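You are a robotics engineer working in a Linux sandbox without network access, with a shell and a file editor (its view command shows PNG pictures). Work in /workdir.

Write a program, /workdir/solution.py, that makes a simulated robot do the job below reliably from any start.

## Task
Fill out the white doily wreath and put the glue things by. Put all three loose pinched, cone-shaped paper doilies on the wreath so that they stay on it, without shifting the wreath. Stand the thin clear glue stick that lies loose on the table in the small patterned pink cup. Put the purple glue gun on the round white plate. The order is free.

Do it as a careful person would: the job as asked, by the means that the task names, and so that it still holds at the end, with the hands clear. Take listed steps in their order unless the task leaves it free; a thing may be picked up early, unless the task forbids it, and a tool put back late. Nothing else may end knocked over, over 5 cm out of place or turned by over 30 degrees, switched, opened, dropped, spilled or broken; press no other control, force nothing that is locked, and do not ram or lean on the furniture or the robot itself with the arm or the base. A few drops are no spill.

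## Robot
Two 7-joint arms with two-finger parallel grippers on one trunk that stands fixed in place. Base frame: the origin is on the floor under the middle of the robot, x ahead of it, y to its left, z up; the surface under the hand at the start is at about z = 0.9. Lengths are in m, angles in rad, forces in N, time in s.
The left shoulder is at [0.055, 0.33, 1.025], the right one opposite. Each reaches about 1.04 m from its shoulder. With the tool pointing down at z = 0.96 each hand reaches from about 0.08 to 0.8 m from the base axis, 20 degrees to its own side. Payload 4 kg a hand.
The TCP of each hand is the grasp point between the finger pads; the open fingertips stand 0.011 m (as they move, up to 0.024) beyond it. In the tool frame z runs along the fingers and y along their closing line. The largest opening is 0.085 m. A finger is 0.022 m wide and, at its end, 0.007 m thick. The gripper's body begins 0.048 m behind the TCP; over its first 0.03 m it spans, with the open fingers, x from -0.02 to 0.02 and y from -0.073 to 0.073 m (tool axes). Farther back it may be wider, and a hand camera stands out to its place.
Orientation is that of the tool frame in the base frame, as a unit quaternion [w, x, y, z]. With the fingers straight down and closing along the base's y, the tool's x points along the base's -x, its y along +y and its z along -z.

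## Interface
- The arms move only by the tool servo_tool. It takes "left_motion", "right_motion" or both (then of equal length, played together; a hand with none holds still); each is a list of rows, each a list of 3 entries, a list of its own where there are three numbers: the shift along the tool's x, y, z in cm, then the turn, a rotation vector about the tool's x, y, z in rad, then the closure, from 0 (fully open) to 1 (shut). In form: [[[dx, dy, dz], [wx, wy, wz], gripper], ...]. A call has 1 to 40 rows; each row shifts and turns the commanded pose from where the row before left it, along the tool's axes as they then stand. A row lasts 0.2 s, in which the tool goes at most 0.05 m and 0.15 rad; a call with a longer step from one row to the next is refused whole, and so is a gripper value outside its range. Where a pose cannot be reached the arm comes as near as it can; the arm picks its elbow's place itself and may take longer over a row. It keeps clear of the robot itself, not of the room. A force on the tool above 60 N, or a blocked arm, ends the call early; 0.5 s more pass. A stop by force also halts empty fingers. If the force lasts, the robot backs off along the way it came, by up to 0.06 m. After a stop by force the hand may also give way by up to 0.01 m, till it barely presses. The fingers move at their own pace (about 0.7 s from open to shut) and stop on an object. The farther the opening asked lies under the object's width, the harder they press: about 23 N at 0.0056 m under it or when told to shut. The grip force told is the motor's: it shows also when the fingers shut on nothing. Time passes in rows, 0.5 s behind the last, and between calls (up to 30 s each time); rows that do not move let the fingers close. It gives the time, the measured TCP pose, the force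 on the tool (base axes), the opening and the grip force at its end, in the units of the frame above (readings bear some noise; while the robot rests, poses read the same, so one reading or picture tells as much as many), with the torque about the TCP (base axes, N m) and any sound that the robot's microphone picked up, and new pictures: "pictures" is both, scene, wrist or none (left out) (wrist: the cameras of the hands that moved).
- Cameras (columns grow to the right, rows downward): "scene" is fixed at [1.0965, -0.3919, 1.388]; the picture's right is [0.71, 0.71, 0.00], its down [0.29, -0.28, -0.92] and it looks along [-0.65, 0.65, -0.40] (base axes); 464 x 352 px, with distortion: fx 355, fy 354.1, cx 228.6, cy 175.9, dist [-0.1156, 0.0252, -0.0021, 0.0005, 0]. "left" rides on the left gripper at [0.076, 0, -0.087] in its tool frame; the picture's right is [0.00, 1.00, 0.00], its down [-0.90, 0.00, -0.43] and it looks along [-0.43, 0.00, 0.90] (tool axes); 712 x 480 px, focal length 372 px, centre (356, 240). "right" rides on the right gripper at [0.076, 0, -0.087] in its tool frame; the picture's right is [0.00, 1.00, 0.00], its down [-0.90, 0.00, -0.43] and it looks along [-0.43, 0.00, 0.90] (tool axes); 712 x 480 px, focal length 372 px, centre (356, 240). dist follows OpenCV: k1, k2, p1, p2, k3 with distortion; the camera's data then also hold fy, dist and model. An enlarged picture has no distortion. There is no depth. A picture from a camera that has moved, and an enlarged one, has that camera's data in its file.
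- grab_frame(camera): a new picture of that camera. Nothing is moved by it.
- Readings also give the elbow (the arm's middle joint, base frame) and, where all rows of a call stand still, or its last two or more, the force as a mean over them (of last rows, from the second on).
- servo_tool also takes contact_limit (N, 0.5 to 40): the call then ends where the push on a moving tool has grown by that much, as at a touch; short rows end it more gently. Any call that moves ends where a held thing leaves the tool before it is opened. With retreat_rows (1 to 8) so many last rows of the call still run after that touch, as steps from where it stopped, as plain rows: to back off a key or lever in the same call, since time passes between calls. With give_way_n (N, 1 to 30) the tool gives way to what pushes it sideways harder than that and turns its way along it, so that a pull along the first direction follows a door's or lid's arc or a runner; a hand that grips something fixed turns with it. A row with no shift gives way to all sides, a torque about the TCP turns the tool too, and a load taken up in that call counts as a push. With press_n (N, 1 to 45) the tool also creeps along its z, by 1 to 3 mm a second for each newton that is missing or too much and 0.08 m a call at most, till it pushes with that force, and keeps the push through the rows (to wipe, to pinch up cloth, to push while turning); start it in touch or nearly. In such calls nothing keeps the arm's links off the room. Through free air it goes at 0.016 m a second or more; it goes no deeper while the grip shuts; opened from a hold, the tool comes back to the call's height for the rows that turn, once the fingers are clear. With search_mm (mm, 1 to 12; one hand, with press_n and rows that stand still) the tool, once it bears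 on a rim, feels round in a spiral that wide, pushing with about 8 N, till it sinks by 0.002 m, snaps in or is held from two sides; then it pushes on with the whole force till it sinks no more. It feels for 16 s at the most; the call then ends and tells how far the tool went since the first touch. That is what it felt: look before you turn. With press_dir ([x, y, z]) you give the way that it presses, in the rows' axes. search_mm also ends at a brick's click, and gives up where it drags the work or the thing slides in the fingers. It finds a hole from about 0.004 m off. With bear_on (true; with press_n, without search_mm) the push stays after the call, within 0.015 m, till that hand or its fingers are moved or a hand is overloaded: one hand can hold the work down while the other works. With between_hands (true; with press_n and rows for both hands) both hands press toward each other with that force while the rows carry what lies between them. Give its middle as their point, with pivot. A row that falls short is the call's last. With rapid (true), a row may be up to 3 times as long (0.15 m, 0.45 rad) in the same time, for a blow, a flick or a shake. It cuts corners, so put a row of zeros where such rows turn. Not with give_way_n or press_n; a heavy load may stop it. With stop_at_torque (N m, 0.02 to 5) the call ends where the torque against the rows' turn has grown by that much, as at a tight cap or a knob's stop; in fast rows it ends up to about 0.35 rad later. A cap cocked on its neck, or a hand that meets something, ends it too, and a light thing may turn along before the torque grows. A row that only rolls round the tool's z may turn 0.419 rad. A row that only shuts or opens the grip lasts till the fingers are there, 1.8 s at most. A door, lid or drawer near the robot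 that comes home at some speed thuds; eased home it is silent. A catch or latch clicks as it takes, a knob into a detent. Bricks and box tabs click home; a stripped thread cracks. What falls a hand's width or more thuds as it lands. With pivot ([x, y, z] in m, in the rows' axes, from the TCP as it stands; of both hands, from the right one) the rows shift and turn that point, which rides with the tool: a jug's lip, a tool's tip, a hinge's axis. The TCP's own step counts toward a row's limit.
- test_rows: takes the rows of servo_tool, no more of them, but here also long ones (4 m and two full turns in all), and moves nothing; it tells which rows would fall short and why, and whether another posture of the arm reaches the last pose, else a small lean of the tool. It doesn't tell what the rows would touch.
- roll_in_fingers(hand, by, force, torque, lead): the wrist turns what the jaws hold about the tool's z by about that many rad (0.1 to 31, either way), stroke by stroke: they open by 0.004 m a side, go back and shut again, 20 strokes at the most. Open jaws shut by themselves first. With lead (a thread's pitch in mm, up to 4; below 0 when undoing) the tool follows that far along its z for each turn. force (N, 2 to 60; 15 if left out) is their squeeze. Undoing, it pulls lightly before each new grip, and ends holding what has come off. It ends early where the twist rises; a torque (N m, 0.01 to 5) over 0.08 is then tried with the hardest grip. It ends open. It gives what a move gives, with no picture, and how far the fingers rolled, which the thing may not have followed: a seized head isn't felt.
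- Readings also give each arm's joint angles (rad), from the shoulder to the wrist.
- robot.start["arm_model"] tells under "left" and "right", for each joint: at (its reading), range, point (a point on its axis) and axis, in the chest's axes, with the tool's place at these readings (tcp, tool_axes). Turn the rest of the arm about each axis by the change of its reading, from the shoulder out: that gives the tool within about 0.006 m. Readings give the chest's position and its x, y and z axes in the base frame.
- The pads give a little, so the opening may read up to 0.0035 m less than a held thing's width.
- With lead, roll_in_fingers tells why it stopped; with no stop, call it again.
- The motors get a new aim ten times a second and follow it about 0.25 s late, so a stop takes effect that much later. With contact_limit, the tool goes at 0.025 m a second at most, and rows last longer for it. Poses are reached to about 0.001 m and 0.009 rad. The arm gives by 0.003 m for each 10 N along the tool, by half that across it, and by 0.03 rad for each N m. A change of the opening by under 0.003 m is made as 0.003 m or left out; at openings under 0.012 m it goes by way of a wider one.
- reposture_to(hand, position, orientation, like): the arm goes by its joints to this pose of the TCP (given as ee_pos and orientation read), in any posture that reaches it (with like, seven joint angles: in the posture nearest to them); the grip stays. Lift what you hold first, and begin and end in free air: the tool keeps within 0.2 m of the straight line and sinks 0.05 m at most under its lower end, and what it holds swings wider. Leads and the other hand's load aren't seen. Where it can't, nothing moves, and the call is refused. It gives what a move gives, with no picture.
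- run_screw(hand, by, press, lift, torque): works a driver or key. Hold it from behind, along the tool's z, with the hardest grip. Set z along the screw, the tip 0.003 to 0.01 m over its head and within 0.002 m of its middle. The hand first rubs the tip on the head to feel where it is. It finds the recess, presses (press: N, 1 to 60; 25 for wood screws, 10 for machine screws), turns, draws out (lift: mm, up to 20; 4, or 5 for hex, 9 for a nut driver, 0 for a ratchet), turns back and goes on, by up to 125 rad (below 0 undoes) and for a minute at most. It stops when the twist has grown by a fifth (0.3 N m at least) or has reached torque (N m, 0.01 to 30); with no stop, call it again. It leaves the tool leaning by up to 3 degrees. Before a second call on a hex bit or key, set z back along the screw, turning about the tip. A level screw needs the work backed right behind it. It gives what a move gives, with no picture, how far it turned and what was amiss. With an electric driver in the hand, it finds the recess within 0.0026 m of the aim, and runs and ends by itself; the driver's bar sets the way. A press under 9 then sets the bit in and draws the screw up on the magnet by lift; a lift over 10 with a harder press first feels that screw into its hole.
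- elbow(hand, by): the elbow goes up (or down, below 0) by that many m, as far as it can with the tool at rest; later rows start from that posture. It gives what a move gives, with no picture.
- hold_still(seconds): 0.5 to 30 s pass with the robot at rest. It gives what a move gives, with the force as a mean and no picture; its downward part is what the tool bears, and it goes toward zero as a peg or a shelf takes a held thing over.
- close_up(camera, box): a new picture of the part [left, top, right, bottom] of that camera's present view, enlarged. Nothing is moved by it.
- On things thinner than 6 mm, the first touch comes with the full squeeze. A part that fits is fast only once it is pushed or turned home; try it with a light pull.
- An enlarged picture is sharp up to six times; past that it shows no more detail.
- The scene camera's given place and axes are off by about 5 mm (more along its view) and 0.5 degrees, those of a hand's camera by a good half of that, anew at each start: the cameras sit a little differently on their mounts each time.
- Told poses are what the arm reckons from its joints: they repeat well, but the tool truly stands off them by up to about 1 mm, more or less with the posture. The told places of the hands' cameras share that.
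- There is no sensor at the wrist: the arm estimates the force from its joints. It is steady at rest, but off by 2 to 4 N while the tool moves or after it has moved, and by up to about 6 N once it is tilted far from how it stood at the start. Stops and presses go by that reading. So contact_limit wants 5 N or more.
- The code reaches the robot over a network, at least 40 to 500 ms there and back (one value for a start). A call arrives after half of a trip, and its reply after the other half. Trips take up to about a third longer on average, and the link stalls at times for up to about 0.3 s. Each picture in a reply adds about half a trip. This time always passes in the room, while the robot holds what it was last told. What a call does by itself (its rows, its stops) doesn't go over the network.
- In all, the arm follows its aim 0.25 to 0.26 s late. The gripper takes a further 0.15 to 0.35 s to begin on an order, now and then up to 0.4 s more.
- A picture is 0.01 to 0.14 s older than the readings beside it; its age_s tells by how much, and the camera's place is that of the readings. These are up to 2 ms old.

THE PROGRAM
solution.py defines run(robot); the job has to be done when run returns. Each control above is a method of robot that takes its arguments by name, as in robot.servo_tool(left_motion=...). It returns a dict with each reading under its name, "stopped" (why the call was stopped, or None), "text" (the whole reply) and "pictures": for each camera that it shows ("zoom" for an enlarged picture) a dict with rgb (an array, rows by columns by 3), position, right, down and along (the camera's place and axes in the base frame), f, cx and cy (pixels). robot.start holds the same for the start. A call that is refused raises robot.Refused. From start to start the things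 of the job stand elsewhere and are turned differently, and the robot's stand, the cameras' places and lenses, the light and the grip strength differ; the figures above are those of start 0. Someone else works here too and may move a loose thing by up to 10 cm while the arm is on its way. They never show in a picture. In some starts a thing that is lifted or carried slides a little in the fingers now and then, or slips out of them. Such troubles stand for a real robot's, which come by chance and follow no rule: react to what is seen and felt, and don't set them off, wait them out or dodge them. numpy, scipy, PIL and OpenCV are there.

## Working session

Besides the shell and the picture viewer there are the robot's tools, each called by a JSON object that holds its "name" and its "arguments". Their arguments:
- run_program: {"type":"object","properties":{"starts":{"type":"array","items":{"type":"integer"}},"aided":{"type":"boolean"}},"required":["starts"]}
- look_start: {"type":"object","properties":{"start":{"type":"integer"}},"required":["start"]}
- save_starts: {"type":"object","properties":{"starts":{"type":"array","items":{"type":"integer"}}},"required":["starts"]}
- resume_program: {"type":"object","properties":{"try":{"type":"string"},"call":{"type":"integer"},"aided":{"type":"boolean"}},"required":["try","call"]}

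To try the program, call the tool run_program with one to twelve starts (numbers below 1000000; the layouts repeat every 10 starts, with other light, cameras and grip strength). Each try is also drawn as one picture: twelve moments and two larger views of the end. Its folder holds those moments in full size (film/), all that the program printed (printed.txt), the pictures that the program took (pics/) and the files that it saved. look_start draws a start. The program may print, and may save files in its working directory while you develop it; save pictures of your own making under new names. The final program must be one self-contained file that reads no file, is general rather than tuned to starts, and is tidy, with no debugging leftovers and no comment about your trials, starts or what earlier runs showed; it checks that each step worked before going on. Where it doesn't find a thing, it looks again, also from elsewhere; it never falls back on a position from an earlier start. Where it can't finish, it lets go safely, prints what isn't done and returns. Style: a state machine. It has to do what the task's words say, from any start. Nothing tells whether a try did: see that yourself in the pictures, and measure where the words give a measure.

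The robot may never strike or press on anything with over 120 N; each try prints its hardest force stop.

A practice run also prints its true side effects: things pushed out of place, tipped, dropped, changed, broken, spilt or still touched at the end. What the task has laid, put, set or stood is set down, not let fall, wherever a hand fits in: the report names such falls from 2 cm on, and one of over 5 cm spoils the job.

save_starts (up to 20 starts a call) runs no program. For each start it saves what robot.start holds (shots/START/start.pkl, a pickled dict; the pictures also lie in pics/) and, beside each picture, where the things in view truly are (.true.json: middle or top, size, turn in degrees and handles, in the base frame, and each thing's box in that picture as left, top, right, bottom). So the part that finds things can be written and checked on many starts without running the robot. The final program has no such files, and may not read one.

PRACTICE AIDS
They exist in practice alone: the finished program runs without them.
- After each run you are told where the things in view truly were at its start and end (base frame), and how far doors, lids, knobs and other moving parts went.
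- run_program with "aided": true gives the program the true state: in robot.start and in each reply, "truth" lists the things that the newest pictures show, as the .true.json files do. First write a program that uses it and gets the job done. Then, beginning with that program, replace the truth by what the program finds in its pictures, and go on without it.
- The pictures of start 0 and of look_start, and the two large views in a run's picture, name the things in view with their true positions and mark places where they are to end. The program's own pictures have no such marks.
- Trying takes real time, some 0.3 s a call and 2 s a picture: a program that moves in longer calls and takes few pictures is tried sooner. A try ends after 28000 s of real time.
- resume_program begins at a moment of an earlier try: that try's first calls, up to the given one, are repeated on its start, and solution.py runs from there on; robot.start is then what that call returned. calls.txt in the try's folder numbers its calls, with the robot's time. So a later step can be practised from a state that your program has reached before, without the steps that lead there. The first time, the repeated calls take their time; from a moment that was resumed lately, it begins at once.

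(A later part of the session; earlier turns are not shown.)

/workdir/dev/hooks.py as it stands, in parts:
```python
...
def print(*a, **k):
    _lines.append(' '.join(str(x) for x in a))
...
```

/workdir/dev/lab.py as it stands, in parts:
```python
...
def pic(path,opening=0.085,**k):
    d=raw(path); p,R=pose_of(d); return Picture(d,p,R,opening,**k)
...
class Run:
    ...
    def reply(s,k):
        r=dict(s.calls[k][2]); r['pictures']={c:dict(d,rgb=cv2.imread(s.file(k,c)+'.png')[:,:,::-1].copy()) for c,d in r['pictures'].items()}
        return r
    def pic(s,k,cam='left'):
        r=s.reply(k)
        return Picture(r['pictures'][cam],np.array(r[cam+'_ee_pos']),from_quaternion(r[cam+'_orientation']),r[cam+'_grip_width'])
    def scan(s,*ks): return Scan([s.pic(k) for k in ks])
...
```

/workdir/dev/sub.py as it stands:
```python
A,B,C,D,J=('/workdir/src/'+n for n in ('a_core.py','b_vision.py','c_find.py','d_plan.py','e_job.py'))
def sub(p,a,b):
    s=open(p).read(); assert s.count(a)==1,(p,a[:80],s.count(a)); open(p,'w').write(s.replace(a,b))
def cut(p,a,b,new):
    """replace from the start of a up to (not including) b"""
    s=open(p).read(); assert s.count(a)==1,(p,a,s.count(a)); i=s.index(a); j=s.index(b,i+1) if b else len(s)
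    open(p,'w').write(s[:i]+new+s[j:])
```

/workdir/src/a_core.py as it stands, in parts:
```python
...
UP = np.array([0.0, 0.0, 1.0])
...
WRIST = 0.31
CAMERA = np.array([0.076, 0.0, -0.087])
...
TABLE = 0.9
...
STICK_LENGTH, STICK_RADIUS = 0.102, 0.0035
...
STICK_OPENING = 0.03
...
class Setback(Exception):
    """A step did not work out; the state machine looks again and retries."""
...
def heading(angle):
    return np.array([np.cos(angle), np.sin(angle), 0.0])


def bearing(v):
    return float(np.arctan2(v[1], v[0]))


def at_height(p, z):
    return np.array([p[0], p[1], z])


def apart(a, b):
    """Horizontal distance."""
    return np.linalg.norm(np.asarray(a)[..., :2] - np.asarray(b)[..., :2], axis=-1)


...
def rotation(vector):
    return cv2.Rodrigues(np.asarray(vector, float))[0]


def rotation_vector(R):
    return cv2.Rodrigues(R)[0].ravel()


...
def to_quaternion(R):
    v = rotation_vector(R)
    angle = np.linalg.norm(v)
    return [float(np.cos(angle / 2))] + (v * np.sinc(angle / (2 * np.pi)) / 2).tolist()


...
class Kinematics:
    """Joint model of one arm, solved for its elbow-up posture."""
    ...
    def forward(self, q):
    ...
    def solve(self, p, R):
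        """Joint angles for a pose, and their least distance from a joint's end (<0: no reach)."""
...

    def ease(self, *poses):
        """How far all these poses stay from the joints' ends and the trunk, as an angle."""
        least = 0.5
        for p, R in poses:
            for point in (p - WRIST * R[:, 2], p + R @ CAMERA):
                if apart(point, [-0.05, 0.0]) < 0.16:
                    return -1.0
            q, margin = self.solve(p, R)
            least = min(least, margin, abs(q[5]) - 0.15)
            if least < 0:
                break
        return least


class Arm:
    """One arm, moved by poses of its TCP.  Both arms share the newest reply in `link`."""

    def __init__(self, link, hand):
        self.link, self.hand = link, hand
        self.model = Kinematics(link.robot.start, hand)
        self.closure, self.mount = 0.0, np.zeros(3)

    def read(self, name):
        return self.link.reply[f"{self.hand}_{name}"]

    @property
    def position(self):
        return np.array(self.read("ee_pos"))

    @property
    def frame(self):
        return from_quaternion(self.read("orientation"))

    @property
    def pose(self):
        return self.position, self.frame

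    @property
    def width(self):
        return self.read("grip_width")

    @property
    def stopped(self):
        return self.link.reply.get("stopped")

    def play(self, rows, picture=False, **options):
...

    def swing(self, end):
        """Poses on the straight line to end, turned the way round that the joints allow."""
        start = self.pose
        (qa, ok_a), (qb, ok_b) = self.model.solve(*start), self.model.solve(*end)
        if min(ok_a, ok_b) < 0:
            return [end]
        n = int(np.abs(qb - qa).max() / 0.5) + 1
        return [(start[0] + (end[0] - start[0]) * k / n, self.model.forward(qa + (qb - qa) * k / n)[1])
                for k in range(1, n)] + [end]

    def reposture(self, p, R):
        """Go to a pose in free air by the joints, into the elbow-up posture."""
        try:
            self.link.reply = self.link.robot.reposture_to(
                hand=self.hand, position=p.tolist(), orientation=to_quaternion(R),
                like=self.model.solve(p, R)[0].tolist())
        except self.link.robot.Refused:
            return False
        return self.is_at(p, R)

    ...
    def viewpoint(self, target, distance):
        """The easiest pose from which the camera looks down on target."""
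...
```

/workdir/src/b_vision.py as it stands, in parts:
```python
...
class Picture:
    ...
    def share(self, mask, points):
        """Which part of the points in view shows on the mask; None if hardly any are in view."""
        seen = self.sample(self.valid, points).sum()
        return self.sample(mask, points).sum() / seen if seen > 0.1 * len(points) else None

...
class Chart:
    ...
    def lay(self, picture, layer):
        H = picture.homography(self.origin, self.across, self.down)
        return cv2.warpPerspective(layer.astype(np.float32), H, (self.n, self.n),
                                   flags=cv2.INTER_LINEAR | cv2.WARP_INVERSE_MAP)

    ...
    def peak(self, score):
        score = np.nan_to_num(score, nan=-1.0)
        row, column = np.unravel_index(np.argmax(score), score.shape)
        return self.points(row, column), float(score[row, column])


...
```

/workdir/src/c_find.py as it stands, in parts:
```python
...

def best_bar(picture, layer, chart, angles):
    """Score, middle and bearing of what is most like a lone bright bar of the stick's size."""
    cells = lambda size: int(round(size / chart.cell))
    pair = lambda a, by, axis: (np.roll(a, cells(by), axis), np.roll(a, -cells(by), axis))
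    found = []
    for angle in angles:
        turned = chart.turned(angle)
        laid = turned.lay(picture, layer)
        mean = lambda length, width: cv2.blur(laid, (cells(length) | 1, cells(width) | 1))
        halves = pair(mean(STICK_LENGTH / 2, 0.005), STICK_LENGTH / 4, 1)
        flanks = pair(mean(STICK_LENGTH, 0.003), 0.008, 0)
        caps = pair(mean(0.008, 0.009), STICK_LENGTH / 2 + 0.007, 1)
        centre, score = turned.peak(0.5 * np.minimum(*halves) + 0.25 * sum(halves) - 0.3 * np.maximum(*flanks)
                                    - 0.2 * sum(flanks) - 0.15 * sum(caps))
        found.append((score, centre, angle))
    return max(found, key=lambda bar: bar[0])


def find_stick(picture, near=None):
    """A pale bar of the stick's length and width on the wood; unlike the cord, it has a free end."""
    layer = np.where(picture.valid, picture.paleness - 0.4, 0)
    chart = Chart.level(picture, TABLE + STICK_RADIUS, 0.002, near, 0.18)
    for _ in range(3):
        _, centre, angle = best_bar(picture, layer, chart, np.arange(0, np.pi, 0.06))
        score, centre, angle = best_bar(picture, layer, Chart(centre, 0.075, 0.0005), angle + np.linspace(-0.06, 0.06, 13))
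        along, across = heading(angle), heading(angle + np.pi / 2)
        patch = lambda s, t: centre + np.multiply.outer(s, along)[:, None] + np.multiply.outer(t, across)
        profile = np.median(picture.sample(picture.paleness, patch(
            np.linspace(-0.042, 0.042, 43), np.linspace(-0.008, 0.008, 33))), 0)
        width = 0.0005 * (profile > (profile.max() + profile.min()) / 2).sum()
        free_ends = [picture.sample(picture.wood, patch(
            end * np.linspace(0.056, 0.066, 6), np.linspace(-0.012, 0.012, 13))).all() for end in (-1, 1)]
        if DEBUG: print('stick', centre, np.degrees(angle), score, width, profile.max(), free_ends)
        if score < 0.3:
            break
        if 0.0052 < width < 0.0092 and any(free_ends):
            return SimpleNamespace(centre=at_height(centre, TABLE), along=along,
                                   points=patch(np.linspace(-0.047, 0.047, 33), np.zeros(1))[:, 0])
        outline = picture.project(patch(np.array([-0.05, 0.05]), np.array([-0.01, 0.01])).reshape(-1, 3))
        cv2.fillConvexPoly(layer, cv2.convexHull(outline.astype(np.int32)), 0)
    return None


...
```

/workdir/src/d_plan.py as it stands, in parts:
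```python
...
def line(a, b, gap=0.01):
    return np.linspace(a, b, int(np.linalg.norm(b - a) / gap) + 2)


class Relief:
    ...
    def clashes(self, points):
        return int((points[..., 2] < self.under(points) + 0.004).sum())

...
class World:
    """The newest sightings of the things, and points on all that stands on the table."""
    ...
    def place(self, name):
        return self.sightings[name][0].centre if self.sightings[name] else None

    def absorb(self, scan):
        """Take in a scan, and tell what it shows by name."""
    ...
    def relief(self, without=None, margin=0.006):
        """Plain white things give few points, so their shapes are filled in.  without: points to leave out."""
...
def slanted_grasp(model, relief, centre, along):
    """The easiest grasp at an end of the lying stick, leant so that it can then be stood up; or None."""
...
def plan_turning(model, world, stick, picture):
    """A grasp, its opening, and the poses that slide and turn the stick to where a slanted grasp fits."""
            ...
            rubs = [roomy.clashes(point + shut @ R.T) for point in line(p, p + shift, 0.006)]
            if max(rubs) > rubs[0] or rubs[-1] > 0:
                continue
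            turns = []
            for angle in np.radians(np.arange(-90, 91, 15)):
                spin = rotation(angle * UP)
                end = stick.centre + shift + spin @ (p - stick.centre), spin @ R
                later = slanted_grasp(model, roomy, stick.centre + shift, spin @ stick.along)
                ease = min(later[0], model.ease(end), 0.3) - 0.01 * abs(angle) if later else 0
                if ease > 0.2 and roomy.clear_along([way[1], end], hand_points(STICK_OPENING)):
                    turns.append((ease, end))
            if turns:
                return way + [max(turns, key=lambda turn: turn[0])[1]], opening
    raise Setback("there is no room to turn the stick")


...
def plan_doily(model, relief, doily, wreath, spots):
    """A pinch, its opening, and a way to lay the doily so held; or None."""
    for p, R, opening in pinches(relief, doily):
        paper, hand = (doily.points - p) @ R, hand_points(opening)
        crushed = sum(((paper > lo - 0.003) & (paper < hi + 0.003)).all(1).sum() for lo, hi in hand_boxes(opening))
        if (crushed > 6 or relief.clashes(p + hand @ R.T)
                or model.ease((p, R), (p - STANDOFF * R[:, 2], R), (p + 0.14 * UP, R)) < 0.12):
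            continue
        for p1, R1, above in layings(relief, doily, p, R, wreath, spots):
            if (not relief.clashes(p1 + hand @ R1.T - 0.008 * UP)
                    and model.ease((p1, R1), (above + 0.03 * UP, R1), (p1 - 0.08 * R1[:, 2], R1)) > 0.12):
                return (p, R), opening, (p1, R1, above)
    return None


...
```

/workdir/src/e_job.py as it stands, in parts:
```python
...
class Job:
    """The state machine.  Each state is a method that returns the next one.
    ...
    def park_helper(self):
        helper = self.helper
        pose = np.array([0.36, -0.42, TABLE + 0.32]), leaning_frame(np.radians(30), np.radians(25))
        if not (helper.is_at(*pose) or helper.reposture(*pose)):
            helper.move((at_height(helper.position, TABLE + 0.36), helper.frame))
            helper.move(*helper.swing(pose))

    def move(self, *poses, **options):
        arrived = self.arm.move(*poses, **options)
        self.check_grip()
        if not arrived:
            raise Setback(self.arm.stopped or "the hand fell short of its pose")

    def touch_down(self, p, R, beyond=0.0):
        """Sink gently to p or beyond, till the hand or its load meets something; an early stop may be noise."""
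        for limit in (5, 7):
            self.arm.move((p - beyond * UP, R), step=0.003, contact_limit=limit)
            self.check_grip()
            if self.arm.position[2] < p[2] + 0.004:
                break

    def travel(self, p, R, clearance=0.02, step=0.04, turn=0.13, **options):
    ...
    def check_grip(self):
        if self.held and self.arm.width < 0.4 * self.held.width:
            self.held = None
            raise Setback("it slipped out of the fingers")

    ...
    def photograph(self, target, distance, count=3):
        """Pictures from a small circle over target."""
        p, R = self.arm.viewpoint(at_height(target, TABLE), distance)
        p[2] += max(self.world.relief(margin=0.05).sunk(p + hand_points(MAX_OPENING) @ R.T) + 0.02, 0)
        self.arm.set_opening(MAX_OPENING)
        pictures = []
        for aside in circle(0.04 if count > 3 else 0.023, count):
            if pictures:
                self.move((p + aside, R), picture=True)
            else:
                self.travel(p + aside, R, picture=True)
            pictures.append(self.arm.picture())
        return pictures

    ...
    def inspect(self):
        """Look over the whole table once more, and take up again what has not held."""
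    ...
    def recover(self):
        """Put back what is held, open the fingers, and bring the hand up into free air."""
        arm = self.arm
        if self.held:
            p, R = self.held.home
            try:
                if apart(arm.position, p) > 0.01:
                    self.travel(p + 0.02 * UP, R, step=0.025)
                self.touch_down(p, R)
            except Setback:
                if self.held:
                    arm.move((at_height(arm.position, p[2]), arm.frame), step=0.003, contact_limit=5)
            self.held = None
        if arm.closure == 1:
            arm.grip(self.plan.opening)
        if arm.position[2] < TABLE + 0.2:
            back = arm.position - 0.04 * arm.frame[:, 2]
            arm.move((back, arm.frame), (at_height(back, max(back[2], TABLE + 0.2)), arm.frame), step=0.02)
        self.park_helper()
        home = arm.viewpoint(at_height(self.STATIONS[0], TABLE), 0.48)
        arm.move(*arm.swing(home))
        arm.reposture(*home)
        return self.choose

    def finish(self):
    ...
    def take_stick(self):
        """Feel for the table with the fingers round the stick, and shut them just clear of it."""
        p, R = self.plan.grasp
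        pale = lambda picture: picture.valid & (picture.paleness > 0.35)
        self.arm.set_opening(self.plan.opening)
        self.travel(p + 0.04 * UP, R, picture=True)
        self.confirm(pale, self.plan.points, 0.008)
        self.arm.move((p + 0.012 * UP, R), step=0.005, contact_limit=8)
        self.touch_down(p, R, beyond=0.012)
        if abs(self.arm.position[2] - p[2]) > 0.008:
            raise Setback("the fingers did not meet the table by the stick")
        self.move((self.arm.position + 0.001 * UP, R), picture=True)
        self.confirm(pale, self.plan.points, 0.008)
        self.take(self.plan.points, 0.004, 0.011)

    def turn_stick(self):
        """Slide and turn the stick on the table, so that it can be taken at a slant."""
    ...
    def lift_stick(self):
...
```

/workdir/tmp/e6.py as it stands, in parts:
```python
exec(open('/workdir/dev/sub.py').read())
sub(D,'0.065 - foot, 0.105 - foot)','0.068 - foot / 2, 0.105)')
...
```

View /workdir/tmp/m.png

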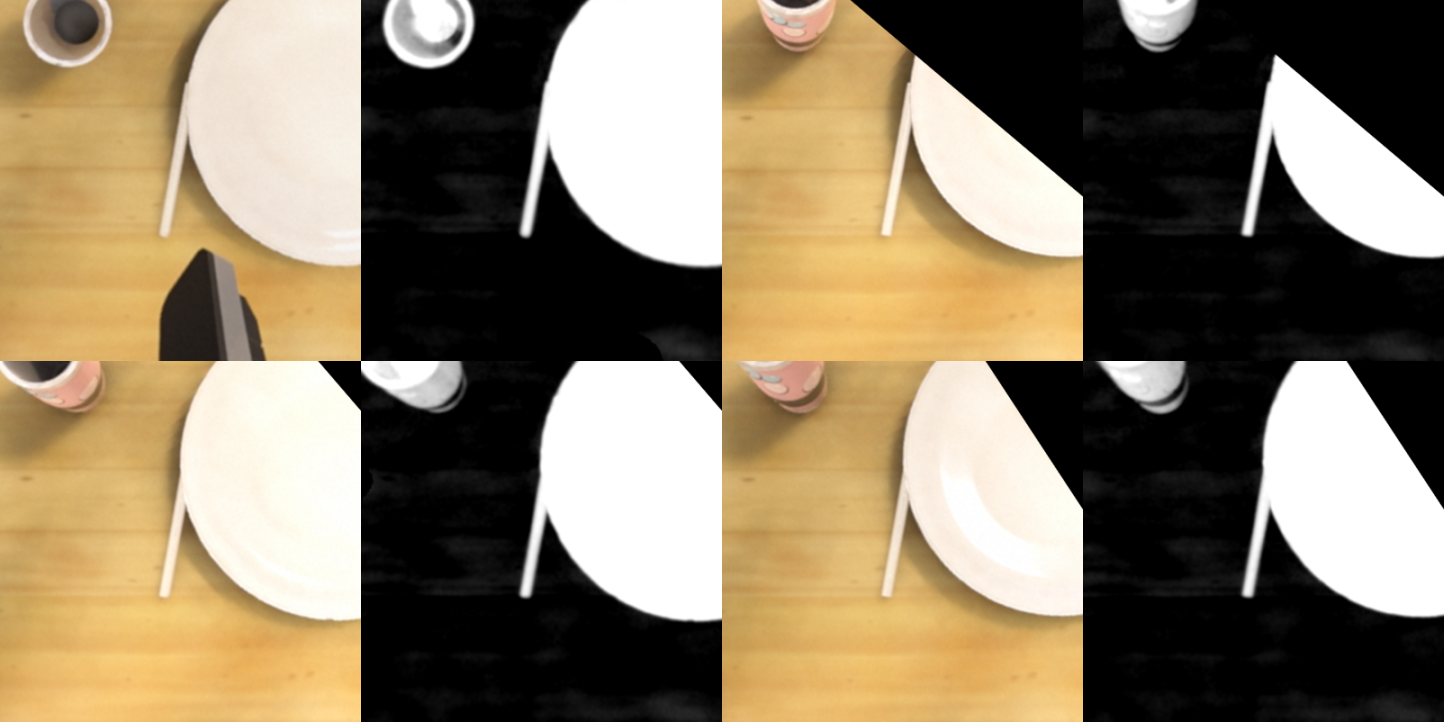

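```bash
cd /workdir && cat > tmp/e7.py <<'E'
exec(open('dev/sub.py').read())
cut(C,'def best_bar(','def find_stick(','''def best_bar(picture, layer, chart, angles):
    """Score, middle and bearing of what is most like a lone bright bar of the stick's size."""
    cells = lambda size: int(round(size / chart.cell))
    pair = lambda a, by, axis: (np.roll(a, cells(by), axis), np.roll(a, -cells(by), axis))
    border, found = cells(STICK_LENGTH / 2 + 0.011), []
    for angle in angles:
        turned = chart.turned(angle)
        laid = turned.lay(picture, layer)
        mean = lambda length, width: cv2.blur(laid, (cells(length) | 1, cells(width) | 1))
        halves = pair(mean(STICK_LENGTH / 2, 0.005), STICK_LENGTH / 4, 1)
        flanks = pair(mean(STICK_LENGTH, 0.003), 0.008, 0)
        caps = pair(mean(0.008, 0.009), STICK_LENGTH / 2 + 0.007, 1)
        score = (0.5 * np.minimum(*halves) + 0.25 * sum(halves) - 0.3 * np.maximum(*flanks)
                 - 0.2 * sum(flanks) - 0.15 * sum(caps))
        centre, score = turned.peak(np.pad(score[border:-border, border:-border], border))
        found.append((score, centre, angle))
    return max(found, key=lambda bar: bar[0])


''')
sub(A,'''    @property
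    def stopped(self):
        return self.link.reply.get("stopped")
''','''    @property
    def stopped(self):
        return self.link.reply.get("stopped")

    @property
    def blocked(self):
        return "blocked" in (self.stopped or "")

    @property
    def twisted(self):
        """Whether the upper arm has wound away from the elbow-up posture, as it does over many moves."""
        return abs(self.read("joint angles")[2]) > 0.7
''')
sub(J,'''    def move(self, *poses, **options):
        arrived = self.arm.move(*poses, **options)
        self.check_grip()
        if not arrived:
            raise Setback(self.arm.stopped or "the hand fell short of its pose")

    def touch_down(self, p, R, beyond=0.0):
        """Sink gently to p or beyond, till the hand or its load meets something; an early stop may be noise."""
        for limit in (5, 7):
            self.arm.move((p - beyond * UP, R), step=0.003, contact_limit=limit)
            self.check_grip()
            if self.arm.position[2] < p[2] + 0.004:
                break
''','''    def unwind(self):
        """Bring the empty hand high over the table and the arm back into its elbow-up posture."""
        arm, home = self.arm, self.arm.viewpoint(at_height(self.STATIONS[0], TABLE), 0.48)
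        if arm.position[2] < TABLE + 0.2:
            arm.move((at_height(arm.position, TABLE + 0.2), arm.frame))
        arm.move((home[0], arm.frame))
        arm.reposture(*home)

    def move(self, *poses, may_touch=False, **options):
        arrived = self.arm.move(*poses, **options)
        self.check_grip()
        if self.arm.blocked or not (arrived or may_touch):
            raise Setback(self.arm.stopped or "the hand fell short of its pose")

    def touch_down(self, p, R, beyond=0.0):
        """Sink gently to p or beyond, till the hand or its load meets something; an early stop may be noise."""
        for limit in (5, 7):
            self.move((p - beyond * UP, R), may_touch=True, step=0.003, contact_limit=limit)
            if self.arm.position[2] < p[2] + 0.004:
                break
''')
sub(J,'''        self.arm.move((p + 0.012 * UP, R), step=0.005, contact_limit=8)
''','''        self.move((p + 0.012 * UP, R), may_touch=True, step=0.005, contact_limit=8)
''')
sub(J,'''        """Pictures from a small circle over target."""
''','''        """Pictures from a small circle over target."""
        if self.arm.twisted:
            self.unwind()
''')
sub(J,'''        if arm.position[2] < TABLE + 0.2:
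            back = arm.position - 0.04 * arm.frame[:, 2]
            arm.move((back, arm.frame), (at_height(back, max(back[2], TABLE + 0.2)), arm.frame), step=0.02)
        self.park_helper()
        home = arm.viewpoint(at_height(self.STATIONS[0], TABLE), 0.48)
        arm.move(*arm.swing(home))
        arm.reposture(*home)
        return self.choose
''','''        if arm.position[2] < TABLE + 0.2:
            arm.move((arm.position - 0.04 * arm.frame[:, 2], arm.frame), step=0.02)
        self.park_helper()
        self.unwind()
        return self.choose
''')
E
python3 tmp/e7.py; cat > tmp/w6.py <<'E'
exec(open('/workdir/dev/lab.py').read())
import glob
for run in sorted(os.listdir('runs')):
    if run[:3] not in('011','012'): continue
    r=Run(run); out=[]
    for k in range(9,52):
        n,kw,x=r.calls[k]
        if isinstance(x,dict) and 'left' in x['pictures'] and x['left_grip_width']>0.08 and (k%3==0 or run=='012_start14'):
            tr=[t for t in x.get('truth',[]) if t['name']=='glue stick']
            if not tr or tr[0]['centre'][2]>0.92: continue
            s=find_stick(r.pic(k))
            out.append((k,round(float(apart(s.centre,tr[0]['centre']))*1000) if s else None))
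    print(run,out)
E
time python3 tmp/w6.py
```

```text
011_start1 [(9, 4), (12, 3), (27, 4), (30, 3), (51, 4)]
011_start12 [(9, 3), (12, 2), (27, None), (30, 1)]
011_start16 [(9, 4), (12, 3), (27, None), (30, 1)]
011_start3 [(9, 6), (12, 4), (21, 5), (24, 4), (36, 5), (39, 3)]
011_start5 [(9, 1), (12, 2), (27, 1), (30, 2), (36, 3), (39, 3), (42, 3)]
011_start7 [(9, 3), (12, 3), (27, None), (30, 2)]
011_start8 [(9, 2), (12, 2), (27, 21), (30, 3)]
011_start9 [(9, None), (12, 5), (27, 6), (30, 5)]
012_start10 [(9, 1), (12, 1), (15, 0), (30, None), (33, 2)]
012_start11 [(9, 3), (12, 4), (15, 2), (30, 6), (33, 3)]
012_start13 [(9, 1), (12, 1), (15, 1), (30, 3), (33, 2)]
012_start14 [(9, 1), (10, 1), (11, 1), (12, 1), (13, 0), (14, 1), (15, 1), (16, 1), (17, 1), (25, None), (26, 2), (27, None), (28, 2), (29, 7), (30, 3), (31, 2), (32, 2), (33, 2), (34, 2), (35, 2), (36, 2), (41, None), (42, 2), (43, None), (44, 2), (45, 1), (46, 2), (47, 2), (48, 3), (49, 2), (50, 2), (51, 1)]
012_start8 [(9, 1), (12, 0), (15, 1), (30, 19), (33, 2), (45, 8), (48, 1)]
012_start9 [(9, 1), (12, 2), (15, 1), (30, 4), (33, 1)]
real	0m17.610s
user	0m17.631s
sys	0m1.552s
```

```bash
cd /workdir && cat tmp/v7.py; cat tmp/v12.py
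```

```text
exec(open('/workdir/dev/lab.py').read())
rng=np.random.default_rng(1)
for run in sys.argv[1:]:
    r=Run(run); model=Kinematics(r.calls[0][2],'left'); w=World()
    for ks in ((3,4,5),(6,7,8),(9,10,11),(12,13,14)):
        s=r.scan(*ks); f=w.absorb(s)
        if ks[0]==6: wide=s.references[0]
    st=f['stick'][0]; rel=w.relief(margin=0.003); res=Counter(); bad=[]; tmax=0
    for _ in range(70):
        c=st.centre+rng.uniform(0.03,0.1)*heading(rng.uniform(0,6.3)); a=rotation(rng.uniform(-0.6,0.6)*UP)@st.along
        body=line(c-0.051*a,c+0.051*a,0.004)
        if rel.clashes(body) or wide.share(wide.top|wide.pale,body+0.0*UP)<0.95: continue
        k=SimpleNamespace(centre=c,along=a); t=time.time()
        if slanted_grasp(model,w.relief(),c,a): res['slant']+=1; continue
        try:
            way,o=plan_turning(model,w,k,wide); p,R=way[0]; cl=w.relief(margin=0.003).clashes(p+hand_points(o)@R.T)
            res['turn' if cl==0 else 'turn-clash']+=1
            if cl: bad.append(('clash',cl,c[:2].round(3).tolist(),round(np.degrees(bearing(a)))))
        except Setback: res['fail']+=1; bad.append(('fail',c[:2].round(3).tolist(),round(np.degrees(bearing(a)))))
        tmax=max(tmax,time.time()-t)
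    print(run,dict(res),'tmax %.1f'%tmax,'cup',w.place('cup'),'gun',w.place('gun'),bad,flush=True)
exec(open('/workdir/dev/lab.py').read())
import re
def marks(r,w): return [int(re.search(r'#(\d+)',l)[1]) for l in open(r.dir+'/log.txt').read().splitlines() if '] #' in l and w in l]
def show(d,plan,W,t):
    if plan is None: print('   none'); return
    (p,R),o,(p1,R1,a)=plan
    print('  ',d.centre.round(3),'p',p.round(3),'z',R[:,2].round(2),o,'score %.1f az %.0f turn %.0f across %.3f lift %.3f %.1fs'%(d.score,np.degrees(bearing(d.spot-W)),np.degrees(d.angle),d.across,p1[2]-p[2],time.time()-t),(a-p1).round(3))
import builtins; P=builtins.print
def print(*a,**k):
    if str(a[0]).startswith('  ') and not str(a[0]).startswith(('   on','   wor')) or str(a[0]).startswith('01'): P(*a,**k)
DEBUG=True
for run in sys.argv[1:]:
    r=Run(run); print(run); model=Kinematics(r.calls[0][2],'left'); L=marks(r,'look_at_doilies'); K=marks(r,'pick_doily'); w=World(); w.absorb(r.scan(6,7,8))
    for j,k in enumerate(L):
        s=r.scan(k+1,k+2,k+3); w.absorb(s); laid,sunk=w.doilies_on_wreath(s); W=w.place('wreath'); print('  laid',[round(apart(d.centre,W),3) for d in laid],'sunk',[round(apart(d.centre,W),3) for d in sunk])
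        ds=list(sunk)
        if j<len(K):
            f=w.absorb(r.scan(*range(K[j]-5,K[j]+1))); tcp=np.array(r.calls[K[j]+2][2]['left_ee_pos'])
            ds.append(min(f['doily'],key=lambda d:apart(d.centre,tcp)))
        for d in ds:
            t=time.time(); rel=w.relief(without=d.points); show(d,plan_doily(model,rel,d,W,wreath_spots(rel,W,laid,d.centre)),W,t)
```

```bash
cd /workdir && cat > dev/fake.py <<'E'
class Fake:
    """least-motion arm, no pictures"""
    class Refused(Exception): pass
    def __init__(s,start):
        s.start=dict(start); s.m={h:Kinematics(start,h) for h in('left','right')}; s.q={h:np.array(start[h+'_joint angles']) for h in s.m}; s.w=0.085; s.reset(); s.t=0
    def reset(s): s.low=9; s.lim=9; s.q3=0; s.repost=0; s.lowfore=9
    def reply(s):
        r={'t':s.t,'stopped':None,'pictures':{}}
        for h,m in s.m.items():
            p,R,_,pts=m.forward(s.q[h]); r.update({h+'_ee_pos':p,h+'_orientation':to_quaternion(R),h+'_joint angles':s.q[h].copy(),h+'_elbow':pts[3],h+'_grip_width':s.w})
        return r
    def reposture_to(s,hand,position,orientation,like):
        s.q[hand]=np.array(like); s.repost+=1; return s.reply()
    def servo_tool(s,left_motion=None,right_motion=None,**o):
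        h='left' if left_motion else 'right'; m=s.m[h]; q=s.q[h]; p,R,_,_=m.forward(q)
        for sh,tu,g in left_motion or right_motion:
            s.w=max(0.085*(1-g),0.007)
            p=p+R@np.array(sh)/100; R=R@rotation(np.array(tu))
            for _ in range(3):
                p1,R1,ax,pts=m.forward(q); e=np.r_[p-p1,rotation_vector(R@R1.T)]
                Jm=np.vstack([np.cross(ax,p1-pts).T,ax.T]); q=q+Jm.T@np.linalg.solve(Jm@Jm.T+1e-4*np.eye(6),e)
            if h=='left':
                s.low=min(s.low,pts[3][2]); s.lim=min(s.lim,(q-m.range[:,0]).min(),(m.range[:,1]-q).min()); s.q3=max(s.q3,abs(q[2]))
        s.q[h]=q; return s.reply()
E
cat > tmp/w7.py <<'E'
exec(open('/workdir/dev/lab.py').read()); exec(open('/workdir/dev/fake.py').read())
rng=np.random.default_rng(1)
Arm.picture=lambda s:None; Job.confirm=lambda *a:None
for run in sys.argv[1:]:
    r=Run(run); w=World()
    for ks in ((6,7,8),(9,10,11),(12,13,14),(15,16,17)):
        s=r.scan(*ks); f=w.absorb(s)
        if ks[0]==9: wide=s.references[0]
    st=f['stick'][0]; rel=w.relief(margin=0.003); res=[]; cup=w.place('cup')
    for it in range(40):
        c=st.centre+rng.uniform(0.0,0.1)*heading(rng.uniform(0,6.3)); a=rotation(rng.uniform(-1.6,1.6)*UP)@st.along
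        body=line(c-0.051*a,c+0.051*a,0.004)
        if rel.clashes(body) or wide.share(wide.top|wide.pale,body+0.0*UP)<0.95: continue
        fk=Fake(r.calls[0][2]); job=Job(fk); job.world=w; job.arm.link.reply=fk.reply(); job.unwind(); fk.reset()
        k=SimpleNamespace(centre=c,along=a,points=body); note=''
        try:
            for _ in range(3):
                job.photograph(cup,0.32); job.photograph(k.centre,0.3)
                g=slanted_grasp(job.arm.model,w.relief(),k.centre,k.along)
                job.touch_down=lambda p,R,beyond=0: job.move((p,R))
                if g:
                    job.plan=SimpleNamespace(grasp=g[1:],opening=STICK_OPENING,points=body,cup=cup); job.lift_stick(); break
                way,o=plan_turning(job.arm.model,w,k,wide); job.plan=SimpleNamespace(grasp=way[0],opening=o,points=body,way=way,stick=k); job.turn_stick()
                k.along=way[2][1]@way[0][1].T@k.along; k.centre=at_height(k.centre,TABLE); note+='T'
            else: note+=' never'
        except Setback as e: note+=' '+str(e)
        res.append((round(fk.low,2),round(fk.lim,2),round(fk.q3,1),fk.repost,note,c[:2].round(2).tolist(),round(np.degrees(bearing(a)))))
    print(run,len(res),'low',sorted(res)[:3],'lim',sorted(res,key=lambda x:x[1])[:3],'notes',Counter(x[4] for x in res),flush=True)
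E
(python3 tmp/w7.py 012_start8 012_start13 012_start10 > tmp/o1.txt &  python3 tmp/w7.py 012_start14 012_start11 012_start9 > tmp/o2.txt; wait); cat tmp/o1.txt tmp/o2.txt
```

```text
012_start8 36 low [(np.float64(1.3), np.float64(0.11), np.float64(2.0), 0, 'T', [0.25, 0.23], 55), (np.float64(1.35), np.float64(-0.22), np.float64(1.4), 0, '', [0.21, 0.21], 86), (np.float64(1.35), np.float64(0.1), np.float64(2.3), 1, 'T', [0.17, 0.17], 109)] lim [(np.float64(1.38), np.float64(-6.19), np.float64(1.5), 0, 'T', [0.19, 0.12], 146), (np.float64(1.35), np.float64(-0.22), np.float64(1.4), 0, '', [0.21, 0.21], 86), (np.float64(1.37), np.float64(-0.04), np.float64(1.8), 0, 'T', [0.24, 0.13], 148)] notes Counter({'T': 27, '': 9})
012_start13 33 low [(np.float64(1.32), np.float64(-0.12), np.float64(1.2), 1, 'T', [0.18, 0.23], -173), (np.float64(1.32), np.float64(0.12), np.float64(1.5), 1, 'T', [0.16, 0.23], 62), (np.float64(1.33), np.float64(-0.11), np.float64(1.0), 0, '', [0.17, 0.2], 46)] lim [(np.float64(1.36), np.float64(-4.37), np.float64(0.7), 0, 'T', [0.3, 0.24], 143), (np.float64(1.32), np.float64(-0.12), np.float64(1.2), 1, 'T', [0.18, 0.23], -173), (np.float64(1.33), np.float64(-0.11), np.float64(1.0), 0, '', [0.17, 0.2], 46)] notes Counter({'T': 23, '': 10})
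012_start10 36 low [(np.float64(1.32), np.float64(0.08), np.float64(0.6), 0, 'T', [0.16, 0.21], 13), (np.float64(1.33), np.float64(-0.02), np.float64(0.8), 0, '', [0.12, 0.17], 24), (np.float64(1.34), np.float64(0.1), np.float64(0.7), 0, '', [0.1, 0.15], 162)] lim [(np.float64(1.36), np.float64(-1.46), np.float64(1.3), 1, 'T', [0.23, 0.2], 124), (np.float64(1.37), np.float64(-0.28), np.float64(1.9), 0, 'T', [0.19, 0.15], 160), (np.float64(1.37), np.float64(-0.19), np.float64(1.9), 0, 'T', [0.25, 0.18], 156)] notes Counter({'T': 21, '': 15})
012_start14 36 low [(np.float64(0.99), np.float64(-3.92), np.float64(1.5), 0, 'T', [0.14, 0.11], 157), (np.float64(0.99), np.float64(-3.84), np.float64(1.5), 0, 'T', [0.14, 0.12], 177), (np.float64(1.32), np.float64(-1.28), np.float64(2.1), 1, 'T', [0.19, 0.17], 165)] lim [(np.float64(0.99), np.float64(-3.92), np.float64(1.5), 0, 'T', [0.14, 0.11], 157), (np.float64(0.99), np.float64(-3.84), np.float64(1.5), 0, 'T', [0.14, 0.12], 177), (np.float64(1.36), np.float64(-1.48), np.float64(1.2), 1, 'T', [0.18, 0.16], 156)] notes Counter({'T': 30, '': 6})
012_start11 40 low [(np.float64(1.18), np.float64(-0.03), np.float64(1.8), 0, 'T', [0.19, 0.22], 164), (np.float64(1.32), np.float64(0.35), np.float64(0.4), 0, ' there is no room to turn the stick', [0.12, 0.18], 62), (np.float64(1.33), np.float64(0.01), np.float64(0.7), 0, '', [0.13, 0.18], -173)] lim [(np.float64(1.37), np.float64(-6.16), np.float64(1.0), 0, 'T', [0.12, 0.11], 120), (np.float64(1.4), np.float64(-5.86), np.float64(0.4), 0, 'T', [0.22, 0.03], 131), (np.float64(1.34), np.float64(-0.05), np.float64(1.2), 1, 'T', [0.18, 0.19], 33)] notes Counter({'T': 21, '': 18, ' there is no room to turn the stick': 1})
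012_start9 25 low [(np.float64(1.35), np.float64(-0.08), np.float64(1.9), 0, 'T', [0.29, 0.25], 159), (np.float64(1.36), np.float64(-4.33), np.float64(0.5), 0, 'T', [0.32, 0.24], 144), (np.float64(1.36), np.float64(-3.07), np.float64(0.8), 0, 'T', [0.3, 0.23], -175)] lim [(np.float64(1.36), np.float64(-4.33), np.float64(0.5), 0, 'T', [0.32, 0.24], 144), (np.float64(1.36), np.float64(-3.07), np.float64(0.8), 0, 'T', [0.3, 0.23], -175), (np.float64(1.38), np.float64(-0.29), np.float64(1.2), 1, 'T', [0.31, 0.23], 9)] notes Counter({'T': 17, '': 7, ' there is no room to turn the stick': 1})
```

```bash
cd /workdir && cat > tmp/e8.py <<'E'
exec(open('dev/sub.py').read())
cut(A,'    def swing(self, end):','    def reposture(','''    def swing(self, end):
        """Poses on the straight line to end, turned the way round that the joints allow."""
        start, qa, (qb, margin) = self.position, self.joints, self.model.solve(*end)
        n = int(np.abs(qb - qa).max() / 0.5) + 1 if margin >= 0 else 1
        return [(start + (end[0] - start) * k / n, self.model.forward(qa + (qb - qa) * k / n)[1])
                for k in range(1, n)] + [end]

''')
sub(A,'''    @property
    def width(self):''','''    @property
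    def joints(self):
        return np.array(self.read("joint angles"))

    @property
    def width(self):''')
sub(A,'abs(self.read("joint angles")[2])','abs(self.joints[2])')
E
python3 tmp/e8.py; sed -i 's/res.append((round(fk.low,2),round(fk.lim,2),round(fk.q3,1)/res.append((round(float(fk.low),2),round(float(fk.lim),2),round(float(fk.q3),1)/' tmp/w7.py
(python3 tmp/w7.py 012_start8 012_start13 012_start10 > tmp/o1.txt &  python3 tmp/w7.py 012_start14 012_start11 012_start9 > tmp/o2.txt; wait); cat tmp/o1.txt tmp/o2.txt
```

```text
012_start8 36 low [(1.35, -0.15, 1.0, 0, '', [0.21, 0.21], 86), (1.35, 0.08, 2.4, 1, 'T', [0.17, 0.17], 109), (1.35, 0.13, 0.5, 0, 'T', [0.16, 0.17], 116)] lim [(1.38, -1.55, 0.8, 0, 'T', [0.19, 0.12], 146), (1.35, -0.15, 1.0, 0, '', [0.21, 0.21], 86), (1.37, -0.03, 1.3, 0, 'T', [0.25, 0.23], 55)] notes Counter({'T': 27, '': 9})
012_start13 33 low [(1.23, -0.79, 2.4, 0, '', [0.17, 0.2], 46), (1.32, -0.16, 2.2, 1, 'T', [0.18, 0.23], -173), (1.32, 0.1, 1.6, 1, 'T', [0.16, 0.23], 62)] lim [(1.36, -1.15, 1.2, 0, 'T', [0.3, 0.24], 143), (1.23, -0.79, 2.4, 0, '', [0.17, 0.2], 46), (1.32, -0.16, 2.2, 1, 'T', [0.18, 0.23], -173)] notes Counter({'T': 23, '': 10})
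012_start10 36 low [(1.32, -0.01, 0.9, 0, 'T', [0.16, 0.21], 13), (1.33, -0.2, 1.9, 0, '', [0.12, 0.17], 24), (1.34, -0.0, 1.1, 0, '', [0.1, 0.15], 162)] lim [(1.36, -1.46, 1.3, 1, 'T', [0.23, 0.2], 124), (1.36, -0.31, 2.0, 0, 'T', [0.19, 0.15], 160), (1.33, -0.2, 1.9, 0, '', [0.12, 0.17], 24)] notes Counter({'T': 21, '': 15})
012_start14 36 low [(1.22, -0.82, 2.4, 0, '', [0.2, 0.27], 56), (1.24, -0.77, 2.3, 0, '', [0.24, 0.23], 78), (1.25, -0.74, 2.3, 1, 'T', [0.19, 0.17], 93)] lim [(1.36, -1.48, 1.3, 1, 'T', [0.18, 0.16], 156), (1.37, -1.48, 0.8, 0, 'T', [0.14, 0.11], 157), (1.36, -1.4, 0.9, 0, 'T', [0.14, 0.12], 177)] notes Counter({'T': 30, '': 6})
012_start11 40 low [(1.33, -0.15, 1.5, 0, 'T', [0.19, 0.22], 164), (1.33, -0.11, 1.4, 0, '', [0.13, 0.18], -173), (1.33, 0.35, 0.4, 0, ' there is no room to turn the stick', [0.12, 0.18], 62)] lim [(1.37, -1.55, 1.1, 0, 'T', [0.12, 0.11], 120), (1.4, -1.51, 0.4, 0, 'T', [0.22, 0.03], 131), (1.33, -0.15, 1.5, 0, 'T', [0.19, 0.22], 164)] notes Counter({'T': 21, '': 18, ' there is no room to turn the stick': 1})
012_start9 25 low [(1.35, 0.03, 1.4, 0, 'T', [0.29, 0.25], 159), (1.36, -1.11, 1.1, 0, 'T', [0.32, 0.24], 144), (1.36, 0.01, 1.1, 0, '', [0.29, 0.24], 25)] lim [(1.37, -1.23, 0.8, 0, 'T', [0.3, 0.23], -175), (1.36, -1.11, 1.1, 0, 'T', [0.32, 0.24], 144), (1.38, -0.29, 1.2, 1, 'T', [0.31, 0.23], 9)] notes Counter({'T': 17, '': 7, ' there is no room to turn the stick': 1})
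```

```bash
cd /workdir && python3 - <<'E'
s=open('dev/fake.py').read()
s=s.replace("        s.q[h]=q; return s.reply()","""        if h=='left' and s.lim<lim0 and s.lim<-0.25:
            import inspect
            s.why=([f.function for f in inspect.stack()[1:6] if f.function not in('move','play','<module>')],np.round(s.q[h],1).tolist(),np.round(q,1).tolist())
        s.q[h]=q; return s.reply()""").replace("p,R,_,_=m.forward(q)\n","p,R,_,_=m.forward(q); lim0=s.lim\n").replace("s.lowfore=9","s.why=None")
open('dev/fake.py','w').write(s)
s=open('tmp/w7.py').read()
s=s.replace("        res.append(","        if fk.why: print('  ',round(fk.lim,2),fk.why)\n        res.append(").replace("'low',sorted(res)[:3],'lim',sorted(res,key=lambda x:x[1])[:3],","'low',sorted(res)[:1],'lim',sorted(res,key=lambda x:x[1])[:1],")
open('tmp/w7.py','w').write(s)
E
(python3 tmp/w7.py 012_start8 012_start13 012_start10 > tmp/o1.txt &  python3 tmp/w7.py 012_start14 012_start11 012_start9 > tmp/o2.txt; wait); cat tmp/o1.txt tmp/o2.txt
```

```text
   -1.55 (['turn_stick'], [1.0, 0.1, 0.3, 2.2, -0.0, 0.9, 4.6], [1.0, 0.1, 0.3, 2.2, -0.0, 0.9, 4.6])
012_start8 36 low [(1.35, -0.15, 1.0, 0, '', [0.21, 0.21], 86)] lim [(1.38, -1.55, 0.8, 0, 'T', [0.19, 0.12], 146)] notes Counter({'T': 27, '': 9})
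   -1.15 (['turn_stick'], [-0.0, 0.0, -0.4, 2.2, 0.0, 0.8, -4.2], [-0.0, 0.1, -0.4, 2.3, 0.0, 0.8, -4.2])
   -0.79 (['travel', 'lift_stick'], [0.6, 0.4, 1.1, 2.3, -0.5, 1.6, 3.2], [1.0, 1.1, 2.4, 1.8, -0.3, 2.8, 0.6])
012_start13 33 low [(1.23, -0.79, 2.4, 0, '', [0.17, 0.2], 46)] lim [(1.36, -1.15, 1.2, 0, 'T', [0.3, 0.24], 143)] notes Counter({'T': 23, '': 10})
   -0.31 (['travel', 'lift_stick'], [0.6, 0.5, 0.9, 2.1, -0.6, 1.6, 3.0], [1.7, 0.6, 2.0, 1.7, -1.0, 2.4, -0.6])
   -1.46 (['turn_stick'], [-0.3, 0.0, -1.0, 2.3, 0.0, 0.8, -4.5], [-0.3, 0.0, -1.0, 2.3, 0.1, 0.8, -4.5])
012_start10 36 low [(1.32, -0.01, 0.9, 0, 'T', [0.16, 0.21], 13)] lim [(1.36, -1.46, 1.3, 1, 'T', [0.23, 0.2], 124)] notes Counter({'T': 21, '': 15})
   -0.69 (['travel', 'lift_stick'], [0.2, 0.4, 1.1, 2.3, -0.6, 1.5, 3.1], [1.3, 0.9, 2.2, 1.8, -0.7, 2.7, 0.1])
   -0.62 (['travel', 'lift_stick'], [0.1, 0.4, 1.1, 2.3, -0.7, 1.5, 3.0], [1.3, 0.9, 2.2, 1.8, -0.8, 2.7, -0.1])
   -0.69 (['unwind', 'photograph'], [2.0, -0.5, 1.2, 2.2, 0.5, 1.2, 3.7], [1.9, -0.5, 0.9, 1.9, 0.4, 1.6, 3.7])
   -0.3 (['travel', 'lift_stick'], [0.1, 0.4, 1.0, 2.2, -0.7, 1.5, 3.0], [1.5, 0.6, 2.0, 1.8, -0.9, 2.3, -0.5])
   -1.4 (['turn_stick'], [1.0, -0.0, 0.7, 2.3, 0.0, 0.8, 4.4], [1.0, -0.0, 0.7, 2.3, 0.0, 0.8, 4.5])
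   -0.74 (['travel', 'lift_stick'], [0.1, 0.4, 1.2, 2.3, -0.7, 1.5, 3.0], [1.2, 1.0, 2.3, 1.8, -0.6, 2.8, 0.2])
   -1.27 (['turn_stick'], [1.4, -0.1, 1.1, 2.3, 0.1, 0.8, 4.3], [1.4, -0.1, 1.1, 2.3, 0.1, 0.8, 4.3])
   -1.31 (['turn_stick'], [1.4, -0.0, 1.1, 2.3, 0.0, 0.8, 4.4], [1.4, -0.0, 1.1, 2.3, 0.0, 0.8, 4.4])
   -1.48 (['turn_stick'], [1.4, -0.0, 1.0, 2.3, 0.1, 0.8, 4.5], [1.4, -0.0, 1.0, 2.3, 0.0, 0.8, 4.5])
   -0.33 (['travel', 'lift_stick'], [0.2, 0.4, 1.0, 2.3, -0.6, 1.5, 3.1], [1.5, 0.6, 2.0, 1.8, -0.9, 2.4, -0.5])
   -0.44 (['travel', 'lift_stick'], [0.2, 0.4, 1.0, 2.2, -0.7, 1.5, 3.0], [1.4, 0.7, 2.1, 1.8, -0.9, 2.5, -0.4])
   -0.64 (['travel', 'lift_stick'], [0.2, 0.4, 1.1, 2.3, -0.7, 1.5, 3.0], [1.3, 0.9, 2.2, 1.8, -0.8, 2.7, -0.0])
   -1.48 (['turn_stick'], [1.0, -0.0, 0.7, 2.3, 0.0, 0.8, 4.5], [1.0, -0.0, 0.7, 2.3, 0.0, 0.8, 4.5])
   -0.82 (['travel', 'lift_stick'], [0.3, 0.5, 1.1, 2.2, -0.5, 1.6, 3.3], [1.1, 1.1, 2.4, 1.8, -0.2, 2.9, 0.8])
   -1.08 (['turn_stick'], [1.8, -0.2, 1.4, 2.3, 0.2, 0.9, 4.1], [1.9, -0.2, 1.4, 2.3, 0.2, 0.9, 4.1])
   -0.77 (['travel', 'lift_stick'], [0.3, 0.4, 1.2, 2.3, -0.6, 1.5, 3.1], [1.2, 1.0, 2.3, 1.8, -0.5, 2.8, 0.4])
012_start14 36 low [(1.22, -0.82, 2.4, 0, '', [0.2, 0.27], 56)] lim [(1.36, -1.48, 1.3, 1, 'T', [0.18, 0.16], 156)] notes Counter({'T': 30, '': 6})
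   -1.55 (['turn_stick'], [1.3, 0.1, 0.3, 2.2, -0.0, 0.9, 4.6], [1.3, 0.1, 0.4, 2.2, -0.0, 0.8, 4.6])
   -1.51 (['let_go', 'turn_stick'], [0.7, 0.1, -0.3, 2.2, 0.0, 0.9, 4.5], [0.7, 0.1, -0.3, 2.1, 0.0, 1.0, 4.6])
012_start11 40 low [(1.33, -0.15, 1.5, 0, 'T', [0.19, 0.22], 164)] lim [(1.37, -1.55, 1.1, 0, 'T', [0.12, 0.11], 120)] notes Counter({'T': 21, '': 18, ' there is no room to turn the stick': 1})
   -1.11 (['turn_stick'], [0.1, 0.1, -0.2, 2.2, 0.0, 0.9, -4.2], [0.1, 0.1, -0.2, 2.2, 0.0, 0.8, -4.2])
   -1.23 (['turn_stick'], [0.7, 0.1, 0.5, 2.1, -0.1, 0.9, 4.3], [0.7, 0.2, 0.5, 2.1, -0.1, 0.9, 4.3])
   -0.29 (['turn_stick'], [0.9, 0.1, 0.6, 2.2, -0.1, 0.9, 2.8], [0.7, 0.4, 1.1, 1.9, -0.4, 1.0, 2.3])
012_start9 25 low [(1.35, 0.03, 1.4, 0, 'T', [0.29, 0.25], 159)] lim [(1.37, -1.23, 0.8, 0, 'T', [0.3, 0.23], -175)] notes Counter({'T': 17, '': 7, ' there is no room to turn the stick': 1})
```

```bash
cd /workdir && cat > tmp/e9.py <<'E'
exec(open('dev/sub.py').read())
cut(A,'    def ease(self, *poses):','class Arm:','''    def ease(self, *poses):
        """How far a way through these poses stays from the joints' ends and the trunk, as an angle."""
        least, rolls = 0.5, []
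        for p, R in poses:
            for point in (p - WRIST * R[:, 2], p + R @ CAMERA):
                if apart(point, [-0.05, 0.0]) < 0.16:
                    return -1.0
            q, margin = self.solve(p, R)
            rolls.append(q[6])
            least = min(least, margin, abs(q[5]) - 0.15, np.pi - np.ptp(rolls))
            if least < 0:
                break
        return least


''')
sub(D,"ease = min(later[0], model.ease(end), 0.3)","ease = min(later[0], model.ease(way[0], end), 0.3)")
sub(D,"model.ease((p1, R1), (above + 0.03 * UP, R1), (p1 - 0.08 * R1[:, 2], R1))","model.ease((p1, R1), (above + 0.03 * UP, R1), (p1 - 0.08 * R1[:, 2], R1), (p, R))")
s=open('dev/fake.py').read()
s=s.replace("""            for _ in range(3):""","""            for _ in range(6):""")
s=s.replace("""Jm=np.vstack([np.cross(ax,p1-pts).T,ax.T]); q=q+Jm.T@np.linalg.solve(Jm@Jm.T+1e-4*np.eye(6),e)""","""Jm=np.vstack([np.cross(ax,p1-pts).T,ax.T]); dq=Jm.T@np.linalg.solve(Jm@Jm.T+1e-4*np.eye(6),e)
                hit=(q+dq<m.range[:,0])|(q+dq>m.range[:,1])
                if hit.any():
                    Jm[:,hit]=0; dq=Jm.T@np.linalg.solve(Jm@Jm.T+1e-4*np.eye(6),e); s.pinned|=set(np.nonzero(hit)[0]+1)
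                q=np.clip(q+dq*min(1,0.2/max(np.abs(dq).max(),1e-9)),*m.range.T)""").replace("s.why=None","s.why=None; s.pinned=set()")
s=s.replace("if h=='left' and s.lim<lim0 and s.lim<-0.25:","if h=='left' and np.abs(e).max()>0.004:")
open('dev/fake.py','w').write(s)
s=open('tmp/w7.py').read()
s=s.replace("        if fk.why","        note+=''.join(map(str,sorted(fk.pinned)))\n        if fk.why")
open('tmp/w7.py','w').write(s)
E
python3 tmp/e9.py
(python3 tmp/w7.py 012_start8 012_start13 012_start10 > tmp/o1.txt &  python3 tmp/w7.py 012_start14 012_start11 012_start9 > tmp/o2.txt; wait); cat tmp/o1.txt tmp/o2.txt
```

```text
Still running in the background as job /tmp/bash_jobs.1000/9be08b823421 (pid 4872).
```

```bash
cd /workdir && cat tmp/o1.txt tmp/o2.txt; uptime
```

```text
012_start8 36 low [(1.35, 0.0, 0.9, 0, '7', [0.21, 0.21], 86)] lim [(1.35, 0.0, 0.9, 0, '7', [0.21, 0.21], 86)] notes Counter({'T': 24, '': 8, ' there is no room to turn the stick': 2, '7': 1, 'T7': 1})
012_start13 33 low [(1.32, 0.35, 0.4, 0, ' there is no room to turn the stick', [0.16, 0.23], 62)] lim [(1.35, 0.0, 1.0, 0, '7', [0.17, 0.17], 22)] notes Counter({'T': 13, ' there is no room to turn the stick': 6, '7': 6, '': 4, 'T7': 4})
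012_start10 36 low [(1.32, 0.01, 0.8, 0, 'T7', [0.16, 0.21], 13)] lim [(1.32, 0.01, 0.8, 0, 'T7', [0.16, 0.21], 13)] notes Counter({'T': 16, '': 13, 'T7': 3, ' there is no room to turn the stick': 2, '7': 2})
012_start14 36 low [(1.31, 0.16, 1.7, 0, 'T', [0.16, 0.26], 86)] lim [(1.36, 0.0, 1.2, 0, 'T7', [0.12, 0.22], 109)] notes Counter({'T7': 15, ' there is no room to turn the stick': 9, 'T': 6, '7': 5, '': 1})
012_start11 40 low [(1.33, 0.0, 0.8, 0, '7', [0.13, 0.18], -173)] lim [(1.33, 0.0, 0.8, 0, '7', [0.13, 0.18], -173)] notes Counter({'T': 17, '': 16, ' there is no room to turn the stick': 3, 'T7': 2, '7': 2})
012_start9 25 low [(1.35, 0.01, 1.9, 0, 'T', [0.32, 0.24], 144)] lim [(1.38, 0.0, 0.7, 0, 'T7', [0.31, 0.23], 9)] notes Counter({'T': 16, '': 7, ' there is no room to turn the stick': 1, 'T7': 1})
 00:16:10 up  4:29,  0 users,  load average: 0.96, 1.25, 1.06
```

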